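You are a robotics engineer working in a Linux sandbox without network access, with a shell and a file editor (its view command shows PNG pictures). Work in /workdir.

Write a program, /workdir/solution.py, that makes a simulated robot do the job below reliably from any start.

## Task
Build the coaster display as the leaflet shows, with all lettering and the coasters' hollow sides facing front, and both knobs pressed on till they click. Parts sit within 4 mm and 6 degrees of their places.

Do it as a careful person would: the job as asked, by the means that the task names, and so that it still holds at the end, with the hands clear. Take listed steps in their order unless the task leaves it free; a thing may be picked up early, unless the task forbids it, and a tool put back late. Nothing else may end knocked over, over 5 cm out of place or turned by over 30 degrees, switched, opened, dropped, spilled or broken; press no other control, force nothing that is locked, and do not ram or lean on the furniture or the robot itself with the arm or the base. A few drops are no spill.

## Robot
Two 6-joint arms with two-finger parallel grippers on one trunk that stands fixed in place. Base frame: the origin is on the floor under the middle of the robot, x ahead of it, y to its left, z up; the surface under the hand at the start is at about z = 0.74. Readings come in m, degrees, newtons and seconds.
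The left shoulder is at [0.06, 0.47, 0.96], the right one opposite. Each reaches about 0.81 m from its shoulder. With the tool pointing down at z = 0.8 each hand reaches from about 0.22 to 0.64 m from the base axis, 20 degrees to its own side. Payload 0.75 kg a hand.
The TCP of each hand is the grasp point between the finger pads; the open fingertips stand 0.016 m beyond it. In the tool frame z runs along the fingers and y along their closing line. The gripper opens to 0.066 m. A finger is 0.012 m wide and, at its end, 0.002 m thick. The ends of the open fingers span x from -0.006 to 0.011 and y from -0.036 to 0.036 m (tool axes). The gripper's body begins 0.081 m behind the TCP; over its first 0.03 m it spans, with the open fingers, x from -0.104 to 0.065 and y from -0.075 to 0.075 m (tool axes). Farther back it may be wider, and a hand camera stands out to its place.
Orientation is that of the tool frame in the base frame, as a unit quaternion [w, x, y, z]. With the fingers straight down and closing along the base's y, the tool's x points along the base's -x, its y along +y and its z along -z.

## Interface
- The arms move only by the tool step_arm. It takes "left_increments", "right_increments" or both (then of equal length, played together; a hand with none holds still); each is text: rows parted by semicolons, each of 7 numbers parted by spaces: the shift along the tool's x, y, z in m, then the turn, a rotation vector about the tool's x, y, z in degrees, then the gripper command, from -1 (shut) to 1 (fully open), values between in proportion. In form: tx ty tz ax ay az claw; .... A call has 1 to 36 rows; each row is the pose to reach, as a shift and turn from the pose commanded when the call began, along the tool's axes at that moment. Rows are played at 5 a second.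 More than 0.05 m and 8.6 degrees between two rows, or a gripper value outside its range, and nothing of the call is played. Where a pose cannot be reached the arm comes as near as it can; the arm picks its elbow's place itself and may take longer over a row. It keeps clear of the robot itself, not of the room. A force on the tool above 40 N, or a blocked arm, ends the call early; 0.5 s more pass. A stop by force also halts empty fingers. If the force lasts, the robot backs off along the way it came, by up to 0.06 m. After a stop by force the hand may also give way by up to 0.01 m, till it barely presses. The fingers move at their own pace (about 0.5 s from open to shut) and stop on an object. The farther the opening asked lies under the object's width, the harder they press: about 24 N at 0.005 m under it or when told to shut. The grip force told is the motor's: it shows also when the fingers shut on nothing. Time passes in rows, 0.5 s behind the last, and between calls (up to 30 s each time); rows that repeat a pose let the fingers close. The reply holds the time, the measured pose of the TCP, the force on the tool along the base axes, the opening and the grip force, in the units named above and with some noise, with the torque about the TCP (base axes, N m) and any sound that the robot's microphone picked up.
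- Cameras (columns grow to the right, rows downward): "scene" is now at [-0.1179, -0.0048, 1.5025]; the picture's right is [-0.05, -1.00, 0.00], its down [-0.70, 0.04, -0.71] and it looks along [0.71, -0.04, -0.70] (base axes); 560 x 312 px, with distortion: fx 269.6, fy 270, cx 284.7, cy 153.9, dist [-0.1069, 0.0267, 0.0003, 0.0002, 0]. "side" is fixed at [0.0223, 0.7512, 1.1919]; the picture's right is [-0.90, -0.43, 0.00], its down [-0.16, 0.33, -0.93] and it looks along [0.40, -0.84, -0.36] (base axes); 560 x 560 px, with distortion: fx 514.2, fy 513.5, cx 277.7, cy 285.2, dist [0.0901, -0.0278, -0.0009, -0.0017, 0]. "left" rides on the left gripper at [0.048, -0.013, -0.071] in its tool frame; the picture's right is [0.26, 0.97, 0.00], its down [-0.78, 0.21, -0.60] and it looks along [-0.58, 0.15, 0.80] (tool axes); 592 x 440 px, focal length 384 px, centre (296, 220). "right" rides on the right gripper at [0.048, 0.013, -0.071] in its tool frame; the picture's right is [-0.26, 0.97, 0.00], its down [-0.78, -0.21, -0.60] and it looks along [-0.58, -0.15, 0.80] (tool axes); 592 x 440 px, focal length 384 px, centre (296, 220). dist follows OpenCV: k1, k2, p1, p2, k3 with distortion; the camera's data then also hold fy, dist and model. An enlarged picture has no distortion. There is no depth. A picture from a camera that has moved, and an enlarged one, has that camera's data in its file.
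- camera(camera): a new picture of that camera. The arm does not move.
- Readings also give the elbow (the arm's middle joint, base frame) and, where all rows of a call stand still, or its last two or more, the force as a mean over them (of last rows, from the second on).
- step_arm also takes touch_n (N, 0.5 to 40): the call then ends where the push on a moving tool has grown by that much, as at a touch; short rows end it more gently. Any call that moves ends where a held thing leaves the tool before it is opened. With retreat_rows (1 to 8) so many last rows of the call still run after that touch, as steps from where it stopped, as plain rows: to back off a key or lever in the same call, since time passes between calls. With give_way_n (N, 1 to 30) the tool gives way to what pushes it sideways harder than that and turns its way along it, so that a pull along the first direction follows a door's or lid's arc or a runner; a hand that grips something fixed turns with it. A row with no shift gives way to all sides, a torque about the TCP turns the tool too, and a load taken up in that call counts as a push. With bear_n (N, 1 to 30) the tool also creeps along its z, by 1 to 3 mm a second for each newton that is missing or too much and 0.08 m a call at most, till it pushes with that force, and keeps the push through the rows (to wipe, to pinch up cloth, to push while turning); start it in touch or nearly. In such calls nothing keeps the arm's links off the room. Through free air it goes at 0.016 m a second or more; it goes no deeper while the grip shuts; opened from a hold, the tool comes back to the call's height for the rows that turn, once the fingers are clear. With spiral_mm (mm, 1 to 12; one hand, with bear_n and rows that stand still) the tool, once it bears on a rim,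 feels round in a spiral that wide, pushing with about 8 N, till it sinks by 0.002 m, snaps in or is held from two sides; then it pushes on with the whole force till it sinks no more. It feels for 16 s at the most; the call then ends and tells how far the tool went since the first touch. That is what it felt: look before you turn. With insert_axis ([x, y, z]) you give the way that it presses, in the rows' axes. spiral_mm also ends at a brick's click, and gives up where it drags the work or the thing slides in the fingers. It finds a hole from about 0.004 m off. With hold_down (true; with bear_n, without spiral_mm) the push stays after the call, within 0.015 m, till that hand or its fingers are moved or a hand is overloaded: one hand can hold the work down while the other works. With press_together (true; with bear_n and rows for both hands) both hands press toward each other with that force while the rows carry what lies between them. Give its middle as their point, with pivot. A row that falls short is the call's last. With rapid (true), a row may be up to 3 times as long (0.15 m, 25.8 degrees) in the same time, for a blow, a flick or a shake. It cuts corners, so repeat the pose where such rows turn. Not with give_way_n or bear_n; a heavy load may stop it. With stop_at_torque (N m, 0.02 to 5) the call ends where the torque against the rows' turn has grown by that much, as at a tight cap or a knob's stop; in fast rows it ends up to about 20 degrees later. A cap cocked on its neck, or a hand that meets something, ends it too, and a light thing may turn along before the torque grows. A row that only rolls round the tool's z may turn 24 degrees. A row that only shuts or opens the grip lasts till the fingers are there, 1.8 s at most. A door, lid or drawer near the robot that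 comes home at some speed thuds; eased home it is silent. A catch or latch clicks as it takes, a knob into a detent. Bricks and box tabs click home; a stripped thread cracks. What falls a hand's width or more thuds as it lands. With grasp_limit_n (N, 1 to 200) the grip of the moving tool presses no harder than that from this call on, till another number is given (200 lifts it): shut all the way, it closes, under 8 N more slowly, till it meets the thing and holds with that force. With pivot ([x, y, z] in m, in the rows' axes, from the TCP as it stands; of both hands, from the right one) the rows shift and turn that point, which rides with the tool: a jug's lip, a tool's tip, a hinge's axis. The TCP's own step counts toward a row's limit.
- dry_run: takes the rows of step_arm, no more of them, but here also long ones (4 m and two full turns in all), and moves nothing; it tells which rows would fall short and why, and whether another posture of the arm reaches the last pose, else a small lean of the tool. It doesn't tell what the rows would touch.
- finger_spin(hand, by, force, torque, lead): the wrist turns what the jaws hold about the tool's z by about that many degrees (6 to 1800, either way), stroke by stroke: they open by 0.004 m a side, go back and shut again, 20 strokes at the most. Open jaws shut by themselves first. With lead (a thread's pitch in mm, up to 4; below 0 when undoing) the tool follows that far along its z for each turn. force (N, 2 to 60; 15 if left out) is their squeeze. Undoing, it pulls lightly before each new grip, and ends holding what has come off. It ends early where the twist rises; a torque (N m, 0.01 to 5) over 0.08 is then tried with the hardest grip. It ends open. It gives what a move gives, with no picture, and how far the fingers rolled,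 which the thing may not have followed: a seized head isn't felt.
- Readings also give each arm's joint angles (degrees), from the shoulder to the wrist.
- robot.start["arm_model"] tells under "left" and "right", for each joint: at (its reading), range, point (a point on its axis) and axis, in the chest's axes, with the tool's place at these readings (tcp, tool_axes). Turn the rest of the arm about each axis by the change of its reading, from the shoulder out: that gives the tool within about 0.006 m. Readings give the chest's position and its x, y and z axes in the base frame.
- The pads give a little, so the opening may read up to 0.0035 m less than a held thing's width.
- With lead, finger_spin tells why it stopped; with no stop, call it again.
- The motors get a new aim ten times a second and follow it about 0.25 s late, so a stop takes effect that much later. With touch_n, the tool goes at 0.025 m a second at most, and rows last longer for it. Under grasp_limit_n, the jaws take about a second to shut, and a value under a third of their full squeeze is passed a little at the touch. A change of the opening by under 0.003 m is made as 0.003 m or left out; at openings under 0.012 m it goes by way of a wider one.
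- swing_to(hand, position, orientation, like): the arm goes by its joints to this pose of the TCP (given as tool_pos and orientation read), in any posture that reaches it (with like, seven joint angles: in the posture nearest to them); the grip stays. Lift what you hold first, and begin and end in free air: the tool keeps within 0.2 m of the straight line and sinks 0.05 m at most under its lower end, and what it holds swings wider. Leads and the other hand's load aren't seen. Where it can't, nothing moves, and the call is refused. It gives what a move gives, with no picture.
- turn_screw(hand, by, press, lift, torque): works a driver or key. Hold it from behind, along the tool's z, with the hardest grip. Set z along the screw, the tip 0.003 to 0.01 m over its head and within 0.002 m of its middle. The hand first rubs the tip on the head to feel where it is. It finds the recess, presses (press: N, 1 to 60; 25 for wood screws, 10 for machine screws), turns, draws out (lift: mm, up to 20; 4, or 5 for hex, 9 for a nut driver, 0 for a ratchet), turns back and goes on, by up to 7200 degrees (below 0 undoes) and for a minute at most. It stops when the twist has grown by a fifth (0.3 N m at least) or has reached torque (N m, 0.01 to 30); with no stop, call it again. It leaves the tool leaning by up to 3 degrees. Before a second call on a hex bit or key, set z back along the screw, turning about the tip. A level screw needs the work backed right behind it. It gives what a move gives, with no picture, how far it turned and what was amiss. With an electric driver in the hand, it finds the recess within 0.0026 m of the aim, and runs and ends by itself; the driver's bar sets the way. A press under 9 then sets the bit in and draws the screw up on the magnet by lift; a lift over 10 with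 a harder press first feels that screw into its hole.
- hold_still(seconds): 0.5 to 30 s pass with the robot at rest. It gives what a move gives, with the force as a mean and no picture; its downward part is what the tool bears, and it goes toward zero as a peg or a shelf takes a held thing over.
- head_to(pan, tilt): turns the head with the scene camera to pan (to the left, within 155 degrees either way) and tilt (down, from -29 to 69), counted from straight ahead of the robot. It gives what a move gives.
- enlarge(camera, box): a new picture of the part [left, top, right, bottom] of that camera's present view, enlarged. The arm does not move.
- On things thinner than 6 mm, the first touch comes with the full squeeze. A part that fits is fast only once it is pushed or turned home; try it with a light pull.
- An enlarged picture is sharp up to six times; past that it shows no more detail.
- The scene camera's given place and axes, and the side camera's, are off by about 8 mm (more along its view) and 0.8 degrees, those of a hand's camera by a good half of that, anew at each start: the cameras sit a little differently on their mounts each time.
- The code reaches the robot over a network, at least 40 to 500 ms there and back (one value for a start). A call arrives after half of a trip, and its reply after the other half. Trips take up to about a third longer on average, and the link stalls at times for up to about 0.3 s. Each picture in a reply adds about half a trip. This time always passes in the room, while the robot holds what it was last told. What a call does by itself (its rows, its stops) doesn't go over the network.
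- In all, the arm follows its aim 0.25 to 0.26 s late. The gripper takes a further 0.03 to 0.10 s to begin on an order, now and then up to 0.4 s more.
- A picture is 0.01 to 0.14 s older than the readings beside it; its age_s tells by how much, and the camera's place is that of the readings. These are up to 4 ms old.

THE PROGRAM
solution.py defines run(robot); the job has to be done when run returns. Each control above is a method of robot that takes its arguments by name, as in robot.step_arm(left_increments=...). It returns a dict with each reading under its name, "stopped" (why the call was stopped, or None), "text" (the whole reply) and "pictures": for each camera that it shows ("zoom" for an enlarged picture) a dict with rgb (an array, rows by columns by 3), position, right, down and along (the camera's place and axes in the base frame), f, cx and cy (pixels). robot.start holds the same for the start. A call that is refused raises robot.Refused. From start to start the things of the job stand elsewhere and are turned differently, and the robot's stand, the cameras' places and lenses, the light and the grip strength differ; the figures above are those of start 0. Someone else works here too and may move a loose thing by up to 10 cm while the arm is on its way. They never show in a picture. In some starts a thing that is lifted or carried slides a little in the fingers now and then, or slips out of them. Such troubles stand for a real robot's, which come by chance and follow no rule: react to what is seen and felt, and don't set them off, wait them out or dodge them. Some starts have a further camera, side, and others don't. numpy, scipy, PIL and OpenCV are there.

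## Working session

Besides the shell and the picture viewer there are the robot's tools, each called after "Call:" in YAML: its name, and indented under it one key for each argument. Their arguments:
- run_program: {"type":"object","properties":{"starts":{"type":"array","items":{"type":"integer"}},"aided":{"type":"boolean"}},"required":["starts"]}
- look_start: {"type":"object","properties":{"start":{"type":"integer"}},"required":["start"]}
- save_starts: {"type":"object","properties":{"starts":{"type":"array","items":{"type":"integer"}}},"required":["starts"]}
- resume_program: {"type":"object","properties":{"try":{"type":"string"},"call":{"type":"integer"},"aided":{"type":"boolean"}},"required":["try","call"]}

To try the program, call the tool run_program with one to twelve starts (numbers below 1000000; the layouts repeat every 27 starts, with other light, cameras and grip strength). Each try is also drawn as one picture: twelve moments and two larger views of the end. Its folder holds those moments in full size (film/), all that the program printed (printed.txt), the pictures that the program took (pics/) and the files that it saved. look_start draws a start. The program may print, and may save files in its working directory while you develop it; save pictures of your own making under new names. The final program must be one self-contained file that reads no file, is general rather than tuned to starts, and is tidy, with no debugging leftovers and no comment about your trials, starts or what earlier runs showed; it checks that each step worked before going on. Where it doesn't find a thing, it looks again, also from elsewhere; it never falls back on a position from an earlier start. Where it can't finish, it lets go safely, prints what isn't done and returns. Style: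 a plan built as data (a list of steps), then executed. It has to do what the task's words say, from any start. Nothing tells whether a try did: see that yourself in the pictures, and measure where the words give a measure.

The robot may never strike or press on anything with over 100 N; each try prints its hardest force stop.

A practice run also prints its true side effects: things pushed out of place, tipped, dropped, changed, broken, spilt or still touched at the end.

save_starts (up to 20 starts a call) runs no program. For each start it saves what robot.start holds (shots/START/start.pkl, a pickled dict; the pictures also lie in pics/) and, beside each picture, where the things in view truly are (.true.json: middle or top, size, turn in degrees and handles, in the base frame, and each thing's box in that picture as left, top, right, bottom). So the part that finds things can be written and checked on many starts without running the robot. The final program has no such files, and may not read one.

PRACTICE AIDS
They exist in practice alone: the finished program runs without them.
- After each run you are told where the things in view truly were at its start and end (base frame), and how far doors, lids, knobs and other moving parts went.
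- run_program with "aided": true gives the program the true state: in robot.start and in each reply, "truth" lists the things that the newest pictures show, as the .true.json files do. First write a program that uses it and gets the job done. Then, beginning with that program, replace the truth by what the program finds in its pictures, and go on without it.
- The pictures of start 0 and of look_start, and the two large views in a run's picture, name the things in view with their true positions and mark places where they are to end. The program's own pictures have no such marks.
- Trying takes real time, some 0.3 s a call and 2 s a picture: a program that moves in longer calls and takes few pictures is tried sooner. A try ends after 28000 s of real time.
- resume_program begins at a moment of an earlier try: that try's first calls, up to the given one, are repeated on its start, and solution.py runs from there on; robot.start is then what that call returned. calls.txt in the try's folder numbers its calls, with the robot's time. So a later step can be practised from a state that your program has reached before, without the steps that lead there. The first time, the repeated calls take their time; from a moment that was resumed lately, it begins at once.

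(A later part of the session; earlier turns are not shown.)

```bash
cd /workdir && ls -la . src dev && cat dev/build.sh && wc -l src/*.py && cat src/10_geometry.py src/20_kit.py
```

```text
.:
total 84
drwxr-xr-x  8 agent agent  4096 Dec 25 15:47 .
drwxr-xr-x 22 root  root   4096 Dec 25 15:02 ..
drwxr-xr-x  2 agent agent  4096 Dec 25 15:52 dev
drwxr-xr-x  2 agent agent  4096 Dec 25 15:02 pics
drwxr-xr-x 14 agent agent  4096 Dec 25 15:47 runs
drwxr-xr-x 42 agent agent  4096 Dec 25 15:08 shots
-rw-r--r--  1 agent agent 49934 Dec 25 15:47 solution.py
drwxr-xr-x  2 agent agent  4096 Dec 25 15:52 src
drwxr-xr-x  3 agent agent  4096 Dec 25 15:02 start0

dev:
total 10896
drwxr-xr-x 2 agent agent    4096 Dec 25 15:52 .
drwxr-xr-x 8 agent agent    4096 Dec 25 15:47 ..
-rw-r--r-- 1 agent agent 3911205 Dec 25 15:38 a.png
-rw-r--r-- 1 agent agent    3256 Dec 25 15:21 armfit.py
-rw-r--r-- 1 agent agent    1370 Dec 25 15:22 armfit2.py
-rw-r--r-- 1 agent agent 2976835 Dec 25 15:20 b.png
-rw-r--r-- 1 agent agent    2466 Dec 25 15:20 ba0.py
-rw-r--r-- 1 agent agent    3978 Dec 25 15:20 ba1.py
-rw-r--r-- 1 agent agent    3928 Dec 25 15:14 base.py
-rw-r--r-- 1 agent agent    1065 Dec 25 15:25 base2.py
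-rwxr-xr-x 1 agent agent     178 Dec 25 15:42 build.sh
-rw-r--r-- 1 agent agent 4157252 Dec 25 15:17 c.png
-rw-r--r-- 1 agent agent    1820 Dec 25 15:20 cad.py
-rw-r--r-- 1 agent agent    3027 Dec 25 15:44 debug.py
-rw-r--r-- 1 agent agent    1822 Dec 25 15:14 e1.py
-rw-r--r-- 1 agent agent    1256 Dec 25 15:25 e2.py
-rw-r--r-- 1 agent agent    1331 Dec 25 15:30 e3.py
-rw-r--r-- 1 agent agent    5566 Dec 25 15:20 eng.py
-rw-r--r-- 1 agent agent    1166 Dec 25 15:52 fake.py
-rw-r--r-- 1 agent agent    1869 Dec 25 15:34 k.py
-rw-r--r-- 1 agent agent    1003 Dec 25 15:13 kin0.py
-rw-r--r-- 1 agent agent     847 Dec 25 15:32 lay.py
-rw-r--r-- 1 agent agent    1225 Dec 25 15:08 m.py
-rw-r--r-- 1 agent agent     605 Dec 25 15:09 mont.py
-rw-r--r-- 1 agent agent    1231 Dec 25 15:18 rect.py
-rw-r--r-- 1 agent agent    1218 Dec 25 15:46 replay.py
-rw-r--r-- 1 agent agent    1527 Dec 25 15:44 t1.py
-rw-r--r-- 1 agent agent    1365 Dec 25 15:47 t2.py
-rw-r--r-- 1 agent agent     895 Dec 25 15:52 x.py

src:
total 68
drwxr-xr-x 2 agent agent  4096 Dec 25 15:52 .
drwxr-xr-x 8 agent agent  4096 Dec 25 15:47 ..
-rw-r--r-- 1 agent agent  7050 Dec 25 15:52 10_geometry.py
-rw-r--r-- 1 agent agent  3830 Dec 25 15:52 20_kit.py
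-rw-r--r-- 1 agent agent 11396 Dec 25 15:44 30_vision.py
-rw-r--r-- 1 agent agent 12333 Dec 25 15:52 40_arm.py
-rw-r--r-- 1 agent agent  7732 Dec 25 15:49 50_bench.py
-rw-r--r-- 1 agent agent  5867 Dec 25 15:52 60_paths.py
-rw-r--r-- 1 agent agent  2532 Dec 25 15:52 70_choice.py
#!/bin/bash
cd /workdir
cat src/*.py > solution.py
for f in "$@"; do cat dev/$f.py >> solution.py; done
python -m py_compile solution.py && wc -l solution.py; rm -rf __pycache__
  193 src/10_geometry.py
   94 src/20_kit.py
  244 src/30_vision.py
  258 src/40_arm.py
  154 src/50_bench.py
  119 src/60_paths.py
   58 src/70_choice.py
 1120 total
"""Builds the coaster display with two soft arms, a head camera and two hand cameras.

The program keeps a model of the bench: each thing is a few convex solids with a
pose.  Poses are found, and kept up to date, by fitting the solids' outlines to
the pictures.  The same fit calibrates the head camera and the arms.  Grasps and
paths are chosen in the model.  PLAN, at the end of the file, lists the steps.
"""
import itertools
from dataclasses import dataclass

import cv2
import numpy as np
from scipy.ndimage import gaussian_filter1d
from scipy.optimize import least_squares
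from scipy.spatial import ConvexHull
from scipy.spatial.transform import Rotation

MM = 0.001
DEG = np.pi / 180
X, Y, Z = np.eye(3)
inv = np.linalg.inv


class Failed(Exception):
    """A step, or one try at it, did not work."""


# ---------------------------------------------------------------------------
# Poses and solids
# ---------------------------------------------------------------------------

def norm(v, **options):
    return np.linalg.norm(v, axis=-1, **options)


def unit(v):
    return v / (norm(v, keepdims=True) + 1e-12)


def pose(shift=(0, 0, 0), turn=(0, 0, 0)):
    """4x4 poses from shifts and rotation vectors, which may be arrays of them."""
    shift, turn = np.broadcast_arrays(np.array(shift, float), np.array(turn, float))
    T = np.zeros(shift.shape[:-1] + (4, 4))
    matrices = Rotation.from_rotvec(turn.reshape(-1, 3).copy()).as_matrix()
    T[..., :3, :3] = matrices.reshape(shift.shape + (3,))
    T[..., :3, 3] = shift
    T[..., 3, 3] = 1
    return T


def at(x=0.0, y=0.0, z=0.0, yaw=0.0):
    """An upright pose, from millimetres and degrees."""
    return pose(np.array([x, y, z]) * MM, Z * yaw * DEG)


def twist(T):
    """The shift and the rotation vector of poses, as six numbers each."""
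    turn = Rotation.from_matrix(T[..., :3, :3].reshape(-1, 3, 3)).as_rotvec()
    return np.concatenate([T[..., :3, 3], turn.reshape(T.shape[:-2] + (3,))], -1)


def untwist(t):
    return pose(t[..., :3], t[..., 3:])


def carry(T, points):
    """Points moved by a pose, or by each of several poses."""
    return points @ np.swapaxes(T[..., :3, :3], -1, -2) + T[..., None, :3, 3]


def shifted(T, by):
    return pose(by) @ T


def between(A, B, shares):
    """Poses on the straight way from A to B."""
    return A @ untwist(np.multiply.outer(shares, twist(inv(A) @ B)))


def heading(T):
    return np.arctan2(T[1, 0] - T[0, 1], T[0, 0] + T[1, 1])


def grid(*axes):
    return np.array(list(itertools.product(*axes)), float)


def span(limit, step):
    """Values from -limit to limit, zero among them."""
    count = int(limit / step + 1e-6)
    return np.arange(-count, count + 1) * step


def block(xs, ys, zs, bevel=0.0):
    """Corners of a box with bevelled edges; all solids are given in millimetres."""
    corners = grid(xs, ys, zs)
    inward = np.sign(corners.mean(0) - corners) * bevel
    return np.unique(np.vstack([corners + inward * (1 - axis) for axis in (X, Y, Z)]), axis=0)


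def ring(radius, z, x=0.0, y=0.0, sides=20):
    angle = np.arange(sides) * 2 * np.pi / sides
    radius = radius * 3 / (2 + np.cos(np.pi / sides))
    return np.column_stack([x + radius * np.cos(angle), y + radius * np.sin(angle), 0 * angle + z])


def lathe(profile, **options):
    return np.vstack([ring(radius, z, **options) for radius, z in profile])


def patch(x, y, depth, width, z):
    corners = np.array([[-1, -1, 0], [1, -1, 0], [1, 1, 0], [-1, 1, 0]])
    return corners * [depth / 2, width / 2, 0] + [x, y, z]


class Shape:
    """Convex solids and flat marks on them, each with the name of its paint."""

    def __init__(self, solids, marks=()):
        self.hulls, self.points = [], np.vstack([points for _, points in solids]) * MM
        edges = []
        for paint, points in solids:
            points = points * MM
            hull = ConvexHull(points)
            middle = (points.min(0) + points.max(0)) / 2
            planes = np.unique(hull.equations.round(6), axis=0)
            self.hulls.append((planes, middle, norm(points - middle).max()))
            normals = hull.equations[:, :3]
            for face, corners in enumerate(hull.simplices):
                for corner, other in enumerate(hull.neighbors[face]):
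                    if paint and other > face and normals[face] @ normals[other] < 0.99999:
                        a, b = points[np.delete(corners, corner)]
                        edges.append((a, b, normals[face], normals[other],
                                      unit(normals[face] + normals[other]), paint, False))
        for paint, points in marks:
            normal = unit(np.cross(points[1] - points[0], points[2] - points[1]))
            for a, b in zip(points * MM, np.roll(points, -1, 0) * MM):
                edges.append((a, b, normal, normal, unit(np.cross(b - a, normal)), paint, True))
        if edges:
            self.a, self.b, self.face, self.other, self.out, self.paint, self.mark = map(
                np.array, zip(*edges))
        self.middle = (self.points.min(0) + self.points.max(0)) / 2
        self.radius = norm(self.points - self.middle).max()


@dataclass(eq=False)
class Body:
    """A thing in the model; base is the body that it rests on."""
    shape: Shape
    T: np.ndarray
    name: str = ""
    kind: str = ""
    base: "Body" = None

    @property
    def middle(self):
        return carry(self.T, self.shape.middle[None])[0]

    @property
    def points(self):
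        return carry(self.T, self.shape.points)


def hidden(eye, points, bodies):
    """Which of the points the bodies hide from the eye."""
    covered = np.zeros(len(points), bool)
    for body in bodies:
        back = inv(body.T)
        origin = carry(back, eye[None])[0]
        rays = carry(back, points) - origin
        lengths = (rays * rays).sum(1)
        for planes, middle, radius in body.shape.hulls:
            nearest = origin + np.clip(rays @ (middle - origin) / lengths, 0, 1)[:, None] * rays
            near = np.flatnonzero((norm(nearest - middle) < radius) & ~covered)
            if len(near):
                slope = rays[near] @ planes[:, :3].T + 1e-15
                cut = -(planes[:, :3] @ origin + planes[:, 3] + 0.4 * MM) / slope
                enter = np.where(slope < 0, cut, 0).max(1, initial=0)
                covered[near] = enter < np.where(slope > 0, cut, 1).min(1, initial=1)
    return covered


def clearance(points, radii, bodies, enough=0.04):
    """Least gap between the bodies and each row of balls (points: rows x balls x 3)."""
    gap = np.full(points.shape[:2], enough)
    for body in bodies:
        rows, balls = np.nonzero(norm(points - body.middle) < body.shape.radius + radii + enough)
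        if len(rows):
            local = carry(inv(body.T), points[rows, balls])
            for planes, _, _ in body.shape.hulls:
                distance = (local @ planes[:, :3].T + planes[:, 3]).max(1) - radii[balls]
                gap[rows, balls] = np.minimum(gap[rows, balls], distance)
    return gap.min(1)


# ---------------------------------------------------------------------------
# The kit.  Each part's x axis points away from its front, its z axis up.
# ---------------------------------------------------------------------------

TABLE_TOP = 0.740
BOARD_THICKNESS = 9
COLOURS = ("purple", "blue", "green", "yellow", "orange", "red")
SIDES = {"left": 1, "right": -1}


def coaster_shape(colour):
    disc = lathe([(49, -5), (50, -3.8), (50, 3.8), (49, 5)], sides=40)
    return Shape([(colour, disc[:, [2, 0, 1]])])


def tile_shape(colour):
    return Shape([(colour, block((-3, 3), (-25, 25), (0, 42), 0.8))])


BOARD = Shape(
    [(None, block((-170, 170), (-400, 400), (-BOARD_THICKNESS, 0))),
     ("wood", block((-150, 150), (-375.5, -255), (0, 17), 0.8)),
     ("wood", block((95, 135), (245, 365), (0, 17), 0.8)),
     ("wood", block((-145, -45), (269.5, 340.5), (0, 17), 0.8))],
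    [("grey", patch(0, 0, 339, 799, 0))])
PLINTH = Shape(
    [("stone", block((-65, 65), (-200, 200), (-32, 0), 0.8))]
    + [("brass", lathe([(4, 0), (4, 12), (2, 14)], x=38, y=y, sides=12)) for y in (53, -53)],
    [("hole", ring(10.8, 0, 38, y)) for y in (180, -180)]
    + [("hole", patch(-11, y, 15.7, 84, 0)) for y in (106, 0, -106)]
    + [("hole", patch(-47, y, 11.8, 56, 0)) for y in (53, -53)])
RISER = Shape([("wood", block((-20, 20), (-160, 160), (0, 45), 0.9))])
SIGN = Shape([("teal", block((-10, 10), (-194, 194), (0, 40), 0.8))])
POST = Shape([("wood", lathe([(7.9, 0), (7.9, 154)])),
              ("brass", lathe([(3.9, 154), (3.9, 202), (2, 204)], sides=12))])
KNOB = Shape([("pink", lathe([(6.5, 0), (10.5, 5.5), (12.5, 12), (12.3, 16.5), (10, 22),
                              (6, 25.8), (1, 27)]))])

PLINTH_HEIGHT = 42
COASTER_RACK = [at(-135 + 54 * n, -304.5 if n % 2 else -320.3, 50.2) for n in range(6)]
TILE_RACK = [at(x, 305, 4) for x in (-65, -125)]
POST_STAND = [at(115, y, 0.5) for y in (270, 340)]

# Where the leaflet puts each part, seen from the middle of the plinth's top.
SEATS = {
    "riser": at(38, 0, 0),
    "post 1": at(38, -180, -25),
    "post 2": at(38, 180, -25),
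    "black tile": at(-47, 53, -12),
    "white tile": at(-47, -53, -12),
    "purple coaster": at(38, 106, 75),
    "blue coaster": at(38, 0, 75),
    "green coaster": at(38, -106, 75),
    "yellow coaster": at(-11, 106, 30),
    "orange coaster": at(-11, 0, 30),
    "red coaster": at(-11, -106, 30),
    "sign": at(38, 0, 129),
    "knob 1": at(38, -180, 169),
    "knob 2": at(38, 180, 169),
}

FINGERS_DOWN = pose(turn=np.pi * unit(X + Y))


def grasps(points, tilts):
    """Tool poses on a part that close along its x, tilted about it, either way round."""
    return np.array([at(*point) @ pose(turn=X * tilt * DEG) @ FINGERS_DOWN @ at(yaw=roll)
                     for point in points for tilt in tilts for roll in (0, 180)])


def spins(axis, step):
    return pose(turn=np.outer(np.arange(0, 360, step) * DEG, axis))


@dataclass
class Kind:
    """How parts of one kind are handled; lengths in millimetres."""
    width: float            # between the fingers
    grasps: np.ndarray
    turns: np.ndarray       # the turns that leave the part looking the same
    sink: float             # how far it goes down from first touch to its seat
    slack: float = 9        # between each open finger and the part


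KINDS = {
    "riser": Kind(40, grasps([(0, 0, 38)], span(35, 5)), spins(Z, 180), 14),
    "sign": Kind(20, grasps([(0, 0, 34)], span(35, 5)), spins(Z, 360), 50),
    "post": Kind(16, grasps([(0, 0, z) for z in (100, 120, 140)], range(0, 101, 10)), spins(Z, 10), 25),
    "tile": Kind(6, grasps([(0, 0, 42)], span(45, 5)), spins(Z, 360), 12),
    "coaster": Kind(10, grasps([(0, 0, 41)], [0]), spins(X, 5), 20),
    "knob": Kind(25, grasps([(0, 0, 14)], range(0, 51, 10)) @ at(z=-8), spins(Z, 15), 10),
}
```

```bash
cd /workdir && cat src/30_vision.py src/40_arm.py
```

```text
# ---------------------------------------------------------------------------
# Vision: outlines of the solids, fitted to pictures
# ---------------------------------------------------------------------------

# Paint: its hue and how far that strays (degrees), then the ranges of its saturation,
# of its brightness, and of its brightness against that of its surroundings.
ANY = (0.0, 9.0)
PAINTS = {
    "purple": (275, 22, (0.22, 1.0), (0.15, 9), ANY),
    "blue": (220, 18, (0.30, 1.0), (0.15, 9), ANY),
    "green": (132, 20, (0.22, 1.0), (0.25, 9), ANY),
    "yellow": (48, 7, (0.40, 1.0), (0.30, 9), ANY),
    "orange": (24, 7, (0.42, 1.0), (0.30, 9), ANY),
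    "red": (358, 9, (0.42, 1.0), (0.20, 9), ANY),
    "pink": (342, 16, (0.15, 0.55), (0.35, 9), ANY),
    "teal": (170, 18, (0.30, 1.0), (0.08, 0.7), ANY),
    "wood": (33, 9, (0.25, 0.80), (0.20, 9), ANY),
    "brass": (43, 10, (0.45, 1.0), (0.15, 9), ANY),
    "grey": (0, 180, (0.0, 0.22), (0.28, 0.8), (0, 1.05)),
    "stone": (0, 180, (0.0, 0.55), (0.55, 9), (0.98, 9)),
    "white": (0, 180, (0.0, 0.16), (0.60, 9), (1.0, 9)),
    "black": (0, 180, (0.0, 0.40), (0.0, 0.45), (0, 0.88)),
    "hole": (0, 180, (0.0, 1.0), (0.0, 0.55), (0, 0.75)),
}


def within(value, low, high, soft):
    return np.clip(1 + np.minimum(value - low, high - value) / soft, 0, 1)


def white_of(rgb):
    """The colour of white in a picture that shows mostly table, board and walls."""
    pixels = cv2.blur(rgb.astype("f4"), (5, 5))[::3, ::3].reshape(-1, 3) + 1
    level = pixels.mean(1)
    bright = pixels[level > np.percentile(level, 55)]
    return np.median(bright / bright.mean(1, keepdims=True), 0) * np.percentile(level, 80)


def stated_pose(picture):
    u, _, v = np.linalg.svd(np.column_stack([picture[k] for k in ("right", "down", "along")]))
    T = pose(picture["position"])
    T[:3, :3] = u @ v
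    return T


class View:
    """An undistorted picture and the pose T of its camera."""

    def __init__(self, picture, T, white):
        self.T = T
        self.image = (picture["rgb"] / white).astype("f4")
        self.focal = picture["f"]
        self.centre = np.array([picture["cx"], picture["cy"]]) - 0.5
        self.size = np.array(self.image.shape[1::-1])
        self.hsv = cv2.cvtColor(cv2.GaussianBlur(self.image, (0, 0), 0.8), cv2.COLOR_RGB2HSV)
        self.relative = self.hsv[..., 2] / (cv2.blur(self.hsv[..., 2], (31, 31)) + 0.01)
        self.likenesses = {}

    def project(self, points):
        local = (points - self.T[:3, 3]) @ self.T[:3, :3]
        depth = np.maximum(local[..., 2], 1e-3)
        return self.focal * local[..., :2] / depth[..., None] + self.centre, depth

    def shows(self, points):
        pixels, depth = self.project(points)
        return (depth > 0.02) & (pixels > 3).all(-1) & (pixels < self.size - 4).all(-1)

    def likeness(self, paint):
        """How much each pixel looks like the paint, from 0 to 1."""
        if paint not in self.likenesses:
            hue, stray, saturation, brightness, relative = PAINTS[paint]
            off = (self.hsv[..., 0] - hue + 180) % 360 - 180
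            self.likenesses[paint] = (
                within(off, -stray, stray, stray * 0.7)
                * within(self.hsv[..., 1], *saturation, 0.1)
                * within(self.hsv[..., 2], *brightness, 0.1)
                * within(self.relative, *relative, 0.1)).astype("f4")
        return self.likenesses[paint]


def read_at(image, pixels):
    """Values at a table of pixel places; zero outside the picture."""
    return cv2.remap(image, pixels.astype("f4"), None, cv2.INTER_LINEAR)


class Outline:
    """Points along those edges of a body that a view should show."""

    def __init__(self, view, body, scene=(), gap=5):
        self.view, self.body = view, body
        shape, eye = body.shape, view.T[:3, 3]
        sight = carry(inv(body.T), eye[None]) - (shape.a + shape.b) / 2
        facing, other = ((unit(sight) * face).sum(1) for face in (shape.face, shape.other))
        edges = np.flatnonzero(((facing > 0) != (other > 0)) | (shape.mark & (facing > 0.2)))
        along = (shape.b - shape.a)[edges]
        length = norm(np.cross(along, unit(sight[edges]))) / np.maximum(norm(sight[edges]), 0.1)
        ends = np.cumsum(np.minimum(length * view.focal / gap, 200))
        marks = np.arange(0.5, ends[-1])
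        index = np.searchsorted(ends, marks)
        starts = np.r_[0, ends[:-1]][index]
        share = (marks - starts) / (ends[index] - starts)
        points = shape.a[edges[index]] + share[:, None] * along[index]
        seen = view.shows(carry(body.T, points))
        seen[seen] = ~hidden(eye, carry(body.T, points[seen]), {body, *scene})
        self.share_seen = seen.mean() if len(seen) else 0.0
        self.points, index = points[seen], index[seen]
        self.paint = shape.paint[edges[index]]
        pixels = self.pixels(body.T)
        tangent = self.pixels(body.T, unit(along[index]) * 1e-4) - pixels
        outward = self.pixels(body.T, shape.out[edges[index]] * 1e-4) - pixels
        normal = unit(tangent[:, ::-1] * [1, -1])
        self.normals = normal * np.sign((normal * outward).sum(1, keepdims=True))

    def __len__(self):
        return len(self.points)

    def pixels(self, T, offset=0.0):
        return self.view.project(carry(T, self.points + offset))[0]

    def likeness(self, pixels):
        """How like its own paint each point is, at a table of places (rows x points)."""
        values = np.zeros(pixels.shape[:2], "f4")
        for paint in set(self.paint):
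            mine = self.paint == paint
            values[:, mine] = read_at(self.view.likeness(paint), pixels[:, mine])
        return values

    def contrast(self, poses, width):
        """For each pose of the body, the sum of paint inside less paint outside the outline."""
        sums = []
        for first in range(0, len(poses), 2000):
            pixels = self.pixels(poses[first:first + 2000])
            inside = self.likeness(pixels - width * self.normals)
            sums.append((inside * (1 - 0.8 * self.likeness(pixels + width * self.normals))).sum(1))
        return np.concatenate(sums)

    def edges(self, reach):
        """Offset (px) of the likeliest edge along each normal, and a weight for it."""
        view, normals = self.view, self.normals
        steps = span(reach + 5, 0.5)
        pixels = self.pixels(self.body.T) + steps[:, None, None] * normals
        colours = sum(read_at(view.image, pixels + side * normals[:, ::-1] * [1, -1])
                      for side in (-1.2, 0, 1.2)) / 3
        slope = norm(gaussian_filter1d(colours, 1.6, axis=0, order=1))
        paint = self.likeness(pixels)
        inside = np.maximum(np.roll(paint, 4, 0), np.roll(paint, 7, 0))
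        outside = np.minimum(np.roll(paint, -4, 0), np.roll(paint, -7, 0))
        before, after = np.roll(slope, 1, 0), np.roll(slope, -1, 0)
        weight = ((slope > before) & (slope >= after)) * np.clip(slope / 0.03 - 0.2, 0, 1)
        weight *= inside * (1 - 0.8 * outside) * (abs(steps) <= reach)[:, None]
        nearness = np.exp(-(steps / reach) ** 2)[:, None]
        best = (weight * nearness * slope ** 0.3).argmax(0), np.arange(len(self))
        curve = np.minimum(before[best] - 2 * slope[best] + after[best], -1e-9)
        fine = np.clip(0.25 * (before[best] - after[best]) / curve, -0.5, 0.5)
        return steps[best[0]] + fine, weight[best]

    def gradient(self):
        """The points in the world, and how a shift of each moves it along its normal (px/m)."""
        world = carry(self.body.T, self.points)
        local = carry(inv(self.view.T), world)
        sideways = (self.normals * local[:, :2]).sum(1) / local[:, 2]
        gradient = np.column_stack([self.normals, -sideways]) * self.view.focal / local[:, 2:]
        return world, gradient @ self.view.T[:3, :3].T


def outlines(views, bodies, scene, gap=5):
    found = (Outline(view, body, scene, gap) for view in views for body in bodies)
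    return [outline for outline in found if len(outline) >= 4]


class Free:
    """An unknown motion that some views and bodies share, with its spread (mm, degrees)."""

    def __init__(self, members, frame, shift, turn):
        self.members, self.frame = list(members), frame.copy()
        self.spread = np.r_[np.ones(3) * shift * MM, np.ones(3) * turn * DEG] + 1e-7
        self.moved = np.zeros(6)

    def move(self, step):
        motion = self.frame @ untwist(step) @ inv(self.frame)
        for member in self.members:
            member.T = motion @ member.T
        self.moved += step

    def columns(self, world, gradient):
        axes = self.frame[:3, :3]
        return np.hstack([gradient @ axes, np.cross(world - self.frame[:3, 3], gradient) @ axes])


def fit(views, bodies, scene, frees, reach=8):
    """Moves the frees till the bodies' outlines lie on the edges in the views.

    Returns the covariance of the frees' motions.
    """
    prior = np.concatenate([free.spread for free in frees]) ** -2.0
    for turn, reach in enumerate(np.geomspace(reach, 2.5, 6)):
        if turn % 3 == 0:
            lines = outlines(views, bodies, scene)
        rows, offsets, weights = [np.zeros((0, len(prior)))], [[]], [[]]
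        for line in lines:
            offset, weight = line.edges(reach)
            world, gradient = line.gradient()
            rows.append(np.hstack([
                free.columns(world, gradient)
                * ((line.body in free.members) - (line.view in free.members)) for free in frees]))
            noise = 0.5 ** 2 + (0.3 * MM * norm(gradient)) ** 2
            offsets.append(offset)
            weights.append(weight / noise * min(1, 30 / len(line)))
        J, offset, weight = np.vstack(rows), np.concatenate(offsets), np.concatenate(weights)
        pull = prior * np.concatenate([free.moved for free in frees])
        step = np.zeros(len(prior))
        for softness in (1.0, 0.5, 0.3, 0.3):
            trust = weight / (1 + ((offset - J @ step) / (softness * reach)) ** 2) ** 2
            information = J.T @ (J * trust[:, None]) + np.diag(prior)
            step = np.linalg.solve(information, J.T @ (trust * offset) - pull)
        for free, part in zip(frees, step.reshape(-1, 6)):
            free.move(part)
    return inv(information)


def agreement(views, body, scene):
    """The share of a body's visible outline that lies on edges of its paint."""
    good = count = 0
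    for line in outlines(views, [body], scene, 3):
        slack = 1.0 + 0.7 * MM * norm(line.gradient()[1])
        offset, weight = line.edges(slack.max() + 1)
        good += (np.minimum(2 * weight, 1) * (abs(offset) < slack)).sum()
        count += len(line)
    return good / max(count, 8)


def sweep(views, bodies, scene, motions, width=2.0):
    """The best of some motions (in the world) for bodies that move together, and its score."""
    lines = outlines(views, bodies, scene, 6)
    score = sum(line.contrast(motions @ line.body.T, width) for line in lines) + np.zeros(len(motions))
    return motions[score.argmax()], score.max() / max(8, sum(map(len, lines)))


def flat_motions(centre, reach, step, turn=0.0, turn_step=1.0):
    """Level shifts (mm) and turns (degrees) about a point."""
    table = grid(span(reach[0], step), span(reach[1], step), span(turn, turn_step))
    return pose(centre + table * [MM, MM, 0], table * Z * DEG) @ pose(-centre)


# ---------------------------------------------------------------------------
# The arms
# ---------------------------------------------------------------------------

ELBOW_OFFSET, LINK, HAND_LENGTH = 0.0595, 0.3, 0.2
JOINT_STEPS = np.array([[0, 0, 0], [0, 0, 0], [ELBOW_OFFSET, 0, LINK],
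                        [0, 0, LINK], [0, 0, 0], [0, 0, HAND_LENGTH]])
JOINT_AXES = np.array([Z, Y, Y, Z, Y, Z])
JOINT_LOW = np.array([-100, -80, 24, -165, 12, -168]) * DEG
JOINT_HIGH = np.array([120, 66, 160, 165, 120, 168]) * DEG
JOINT_STIFFNESS = np.array([67, 250, 230, 63, 160, 31])                # N m per radian
JOINT_STICKING = np.array([0.3, 0.5, 0.25, 0.13, 0.2, 0.3]) * DEG
JOINT_SAG = np.array([0, 0.75, 0.55, 0, 0, 0]) * DEG
FULL_OPENING = 0.066
HOME = np.array([0, -31, 112, 0, 99, 0]) * DEG

FINGER = np.vstack([block((-4.5, 9.5), (-1, 3), (17, 17.5)), block((-22, 23), (3, 25), (-36, -35)),
                    block((-29, 29), (4, 28), (-58, -48)), block((-20, 20), (5, 28), (-75, -74))])
FINGERS = [Shape([(None, FINGER * [1, side, 1])]) for side in (1, -1)]
PALM = Shape([(None, block((-22, 32), (-78, 78), (-101, -76))),
              (None, block((-41, 20), (-31, 31), (-215, -98))),
              (None, block((-112, -39), (-24, 24), (-140, -94))),
              (None, block((30, 68), (-28, 28), (-98, -83)))])
FOREARM = Shape([(None, block((-36, 36), (-36, 36), (-330, 0)))])
# Balls (x, y, z, radius) that fill a finger and the rest of the hand.
FINGER_BALLS = np.array([
    (x + side * (width - radius), y, z, radius) for side in (-1, 0, 1)
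    for x, width, y, z, radius in [
        (2.5, 6, 1, 15, 1), (2.5, 7.5, 2.3, 10, 1.8), (2, 9.5, 3.7, 4, 2.8), (2, 12, 5.7, -4, 4.2),
        (1, 15, 8, -14, 6), (1, 19, 11, -26, 8), (0, 24, 14, -40, 10), (0, 28, 15, -54, 11),
        (0, 20, 16, -68, 11)]]) * MM
PALM_BALLS = np.array(
    [(x, y, -87, 14) for x in (-8, 18) for y in span(66, 16.5)]
    + [(-14, 0, -116, 34), (-88, 0, -117, 30), (-55, 0, -125, 22), (53, 8, -82, 16),
       (53, -8, -82, 16), (0, 0, -160, 34), (0, 0, -200, 34)]) * MM


def joint_frames(q):
    """Frames of the six joints seen from the shoulder; the last one is the tool's."""
    steps = pose(JOINT_STEPS, JOINT_AXES * q[..., None])
    for joint in range(1, 6):
        steps[..., joint, :, :] = steps[..., joint - 1, :, :] @ steps[..., joint, :, :]
    return steps


def forward(q):
    return joint_frames(q)[..., 5, :, :]


def inverse(T):
    """Joint angles for tool poses seen from the shoulder; the elbow's is 0 if out of reach."""
    x, y, z = np.moveaxis(T[..., :3, 3] - HAND_LENGTH * T[..., :3, 2], -1, 0)
    upper, crook = np.hypot(ELBOW_OFFSET, LINK), np.arctan2(ELBOW_OFFSET, LINK)
    cosine = (x * x + y * y + z * z - upper ** 2 - LINK ** 2) / (2 * upper * LINK)
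    bend = np.arccos(np.clip(cosine, -1, 1))
    yaw = np.arctan2(y, x)
    lift = (np.arctan2(np.hypot(x, y), z) - crook
            - np.arctan2(LINK * np.sin(bend), upper + LINK * np.cos(bend)))
    forearm = pose(turn=yaw[..., None] * Z) @ pose(turn=(lift + bend + crook)[..., None] * Y)
    W = inv(forearm) @ T
    return np.stack([yaw, lift, np.where(cosine > 1, 0, bend + crook),
                     np.arctan2(W[..., 1, 2], W[..., 0, 2]), np.arccos(np.clip(W[..., 2, 2], -1, 1)),
                     np.arctan2(W[..., 2, 1], -W[..., 2, 0])], -1)


def jacobian(q):
    frames = joint_frames(q)
    axes = np.einsum("jab,jb->ja", frames[:, :3, :3], JOINT_AXES)
    return np.hstack([np.cross(axes, frames[5, :3, 3] - frames[:, :3, 3]), axes]).T


def joint_room(q):
    """The angle by which the nearest joint is short of the end of its useful range."""
    return np.minimum(q - JOINT_LOW, JOINT_HIGH - q).min(-1)


class Arm:
    """One arm: its readings, its calibration and what it holds."""

    def __init__(self, side, start):
        sign = SIDES[side]
        self.side = side
        self.signs = np.array([-sign, 1, 1, -sign, 1, -sign])
        self.shoulder = pose([0.06, 0.47 * sign, 0.96])
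        self.held = self.in_hand = self.white = None
        self.read(start)
        self.stated_mount = (at(yaw=-14.87 * sign) @ pose([0.0497, 0, -0.071], -36.66 * DEG * Y)
                             @ at(yaw=90))
        self.sightings = []
        self.set_errors(np.zeros(18))
        self.aim = self.q.copy()
        self.stuck = np.zeros(6)
        self.gap = FULL_OPENING

    def read(self, reply):
        """Takes the readings; the tool's place refines the rounded joint angles."""
        q = np.delete(reply[self.side + "_joint angles"], 2) * DEG * self.signs
        miss = reply[self.side + "_tool_pos"] - (self.shoulder @ forward(q))[:3, 3]
        J = jacobian(q)[:3]
        self.q = q + J.T @ np.linalg.solve(J @ J.T + 0.01 * np.eye(3), miss)
        self.opening = reply[self.side + "_opening"]
        self.force = np.array(reply[self.side + "_wrist_force"])

    def read_picture(self, picture):
        """Takes the joint angles from the stated place of the hand camera, which is fresher."""
        q = inverse(inv(self.shoulder) @ stated_pose(picture) @ inv(self.stated_mount))
        if abs(q - self.q).max() < 3 * DEG:
            self.q = q

    def set_errors(self, errors):
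        """The joints' zero errors, then the shoulder's and the camera's misplacements."""
        self.errors, self.zero = errors, errors[:6]
        self.T = self.shoulder @ untwist(errors[6:12])
        self.mount = self.stated_mount @ untwist(errors[12:])

    def tool(self, q=None):
        return self.T @ forward((self.q if q is None else q) + self.zero)

    def solve(self, T):
        return inverse(inv(self.T) @ T) - self.zero

    def calibrate(self, q, camera, covariance):
        """Adds a measured pose of the hand camera and fits the arm's errors to all of them."""
        floor = np.diag(np.repeat([0.3 * MM, 0.06 * DEG], 3) ** 2)
        self.sightings.append((q, camera, inv(np.linalg.cholesky(covariance + floor))))
        angles, cameras, scales = map(np.array, zip(*self.sightings))
        spread = np.r_[np.full(6, 2 * DEG), np.repeat([12 * MM, DEG, 5 * MM, 0.5 * DEG], 3)]

        def misses(errors):
            self.set_errors(errors * spread)
            off = twist(inv(cameras) @ self.tool(angles) @ self.mount)
            return np.r_[np.einsum("nab,nb->na", scales, off).ravel(), errors]

        best = least_squares(misses, self.errors / spread, loss="soft_l1", f_scale=2, ftol=1e-4)
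        self.set_errors(best.x * spread)

    def bodies(self):
        """The hand and forearm as bodies that hide things and stand in the way."""
        frames = self.T @ joint_frames(self.q + self.zero)
        fingers = [Body(shape, frames[5] @ pose(Y * side * self.opening / 2))
                   for shape, side in zip(FINGERS, (1, -1))]
        return fingers + [Body(PALM, frames[5]), Body(FOREARM, frames[3])]

    def balls(self, q, opening):
        """Centres and radii of balls that fill the hand and forearm, for rows of joint angles."""
        frames = self.T @ joint_frames(q + self.zero)
        finger = FINGER_BALLS + [0, opening / 2, 0, 0]
        hand = np.vstack([finger, finger * [1, -1, 1, 1], PALM_BALLS])
        forearm = np.outer(np.linspace(-0.3, -0.04, 7), Z)
        centres = np.hstack([carry(frames[:, 5], hand[:, :3]), carry(frames[:, 3], forearm)])
        return centres, np.r_[hand[:, 3], np.full(7, 38 * MM)]

    def yielding(self, force):
        """How far the aim must lead the joints for the tool to push with this force."""
        return jacobian(self.q)[:3].T @ (force @ self.T[:3, :3]) / JOINT_STIFFNESS

    def rows(self, aims):
        """The text of step_arm's rows for these joint aims, which become the last ones given."""
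        steps = twist(inv(forward(self.aim)) @ forward(aims)) / np.repeat([1, DEG], 3)
        for aim in aims:
            self.stuck = np.clip(self.stuck + (aim - self.aim) / JOINT_STICKING, -1, 1)
            self.aim = aim.copy()
        claw = np.clip(2 * self.gap / FULL_OPENING - 1, -1, 1)
        return "; ".join(" ".join(f"{value:.6f}" for value in (*step, claw)) for step in steps)


def paced(paths, pace):
    """Cuts paths of joint angles, played together, into rows no longer than pace."""
    corners = np.arange(len(paths[0]))
    fine = np.linspace(0, corners[-1], 24 * corners[-1] + 1)

    def along(path, places):
        return np.column_stack([np.interp(places, corners, joint) for joint in np.transpose(path)])

    cost = 1e-9
    for path in paths:
        q = along(path, fine)
        steps = twist(inv(forward(q[:-1])) @ forward(q[1:]))
        turn = np.maximum(norm(steps[:, 3:]), abs(np.diff(q, axis=0)).max(1))
        cost = np.maximum(cost, np.maximum(norm(steps[:, :3]) / pace, turn / min(7 * DEG, 4 * pace)))
    total = np.r_[0, np.cumsum(cost)]
    places = np.interp(np.linspace(0, total[-1], int(total[-1]) + 2)[1:], total, fine)
    return [along(path, places) for path in paths]


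class Machine:
    """The link to the robot, and the arms' elementary moves."""

    def __init__(self, robot):
        self.robot = robot
        self.arms = [Arm(side, robot.start) for side in SIDES]
        self.heard = ""

    def call(self, control, **arguments):
        try:
            reply = getattr(self.robot, control)(**arguments)
        except self.robot.Refused as refusal:
            raise Failed(f"{control} was refused: {refusal}") from refusal
        if "left_tool_pos" in reply:
            for arm in self.arms:
                arm.read(reply)
        self.heard += reply["text"].lower()
        return reply

    def swing(self, arm, q):
        """Goes to joint angles by swing_to, after which the arm's aim is known exactly."""
        T = arm.shoulder @ forward(q)
        quaternion = np.roll(Rotation.from_matrix(T[:3, :3]).as_quat(), 1)
        self.call("swing_to", hand=arm.side, position=T[:3, 3].tolist(),
                  orientation=quaternion.tolist(), like=np.insert(q * arm.signs / DEG, 2, 0).tolist())
        arm.aim = q.copy()

    def play(self, ways, pace=0.04, rest=1):
        """Leads each arm's aim through the joint angles given for it."""
        paths = paced([[arm.aim, *way] for arm, way in ways.items()], pace)
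        paths = [np.vstack([path] + [path[-1]] * rest) for path in paths]
        for first in range(0, len(paths[0]), 36):
            reply = self.call("step_arm", **{arm.side + "_increments": arm.rows(path[first:first + 36])
                                             for arm, path in zip(ways, paths)})
            if reply["stopped"]:
                for arm in ways:
                    arm.aim = arm.q - JOINT_SAG
                raise Failed(f"the move was stopped: {reply['stopped']}")

    def grip(self, arms, gap):
        """Opens or shuts the fingers to a gap; 0 grips."""
        for arm in arms:
            arm.gap = gap
        self.play({arm: [arm.aim] for arm in arms}, rest=3)

    def steer(self, arm, way, pace):
        """Moves the joints along a way, with the aim leading by what friction and sag take."""
        way = np.array(way)
        if joint_room(way).min() < -6 * DEG or abs(np.diff([arm.q, *way], axis=0)).max() > 1:
            raise Failed(f"the {arm.side} arm cannot reach that far")
        change = way[-1] - arm.q
        turning = (abs(change) > 0.08 * DEG) * (np.sign(change) - arm.stuck)
        self.play({arm: way + arm.aim - arm.q + turning * JOINT_STICKING}, pace)

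    def glide(self, arm, T, pace=0.012):
        """Moves the tool straight to T."""
        count = 2 + int(norm((T - arm.tool())[:3, 3]) / 0.015)
        self.steer(arm, arm.solve(between(arm.tool(), T, np.arange(1, count + 1) / count)), pace)

    def close_in(self, arm, T):
        """Arrives at T precisely: in ever shorter steps, in which no joint turns back."""
        goal = arm.solve(T)
        left = arm.q - goal
        least = np.array([0.4, 0.4, 0.5, 0.6, 0.6, 0.8]) * DEG
        left = np.where(abs(left) < least, -np.copysign(least, arm.stuck), left)
        for share in (0.6, 0.3, 0.12, 0.0, 0.0):
            target = goal + share * left
            if share < 0.2:
                target = np.where((arm.q - target) / left > -0.1 * least / abs(left),
                                  np.where((arm.q - target) * left > 0, target, arm.q), target)
            self.steer(arm, [target], 0.0025)
```

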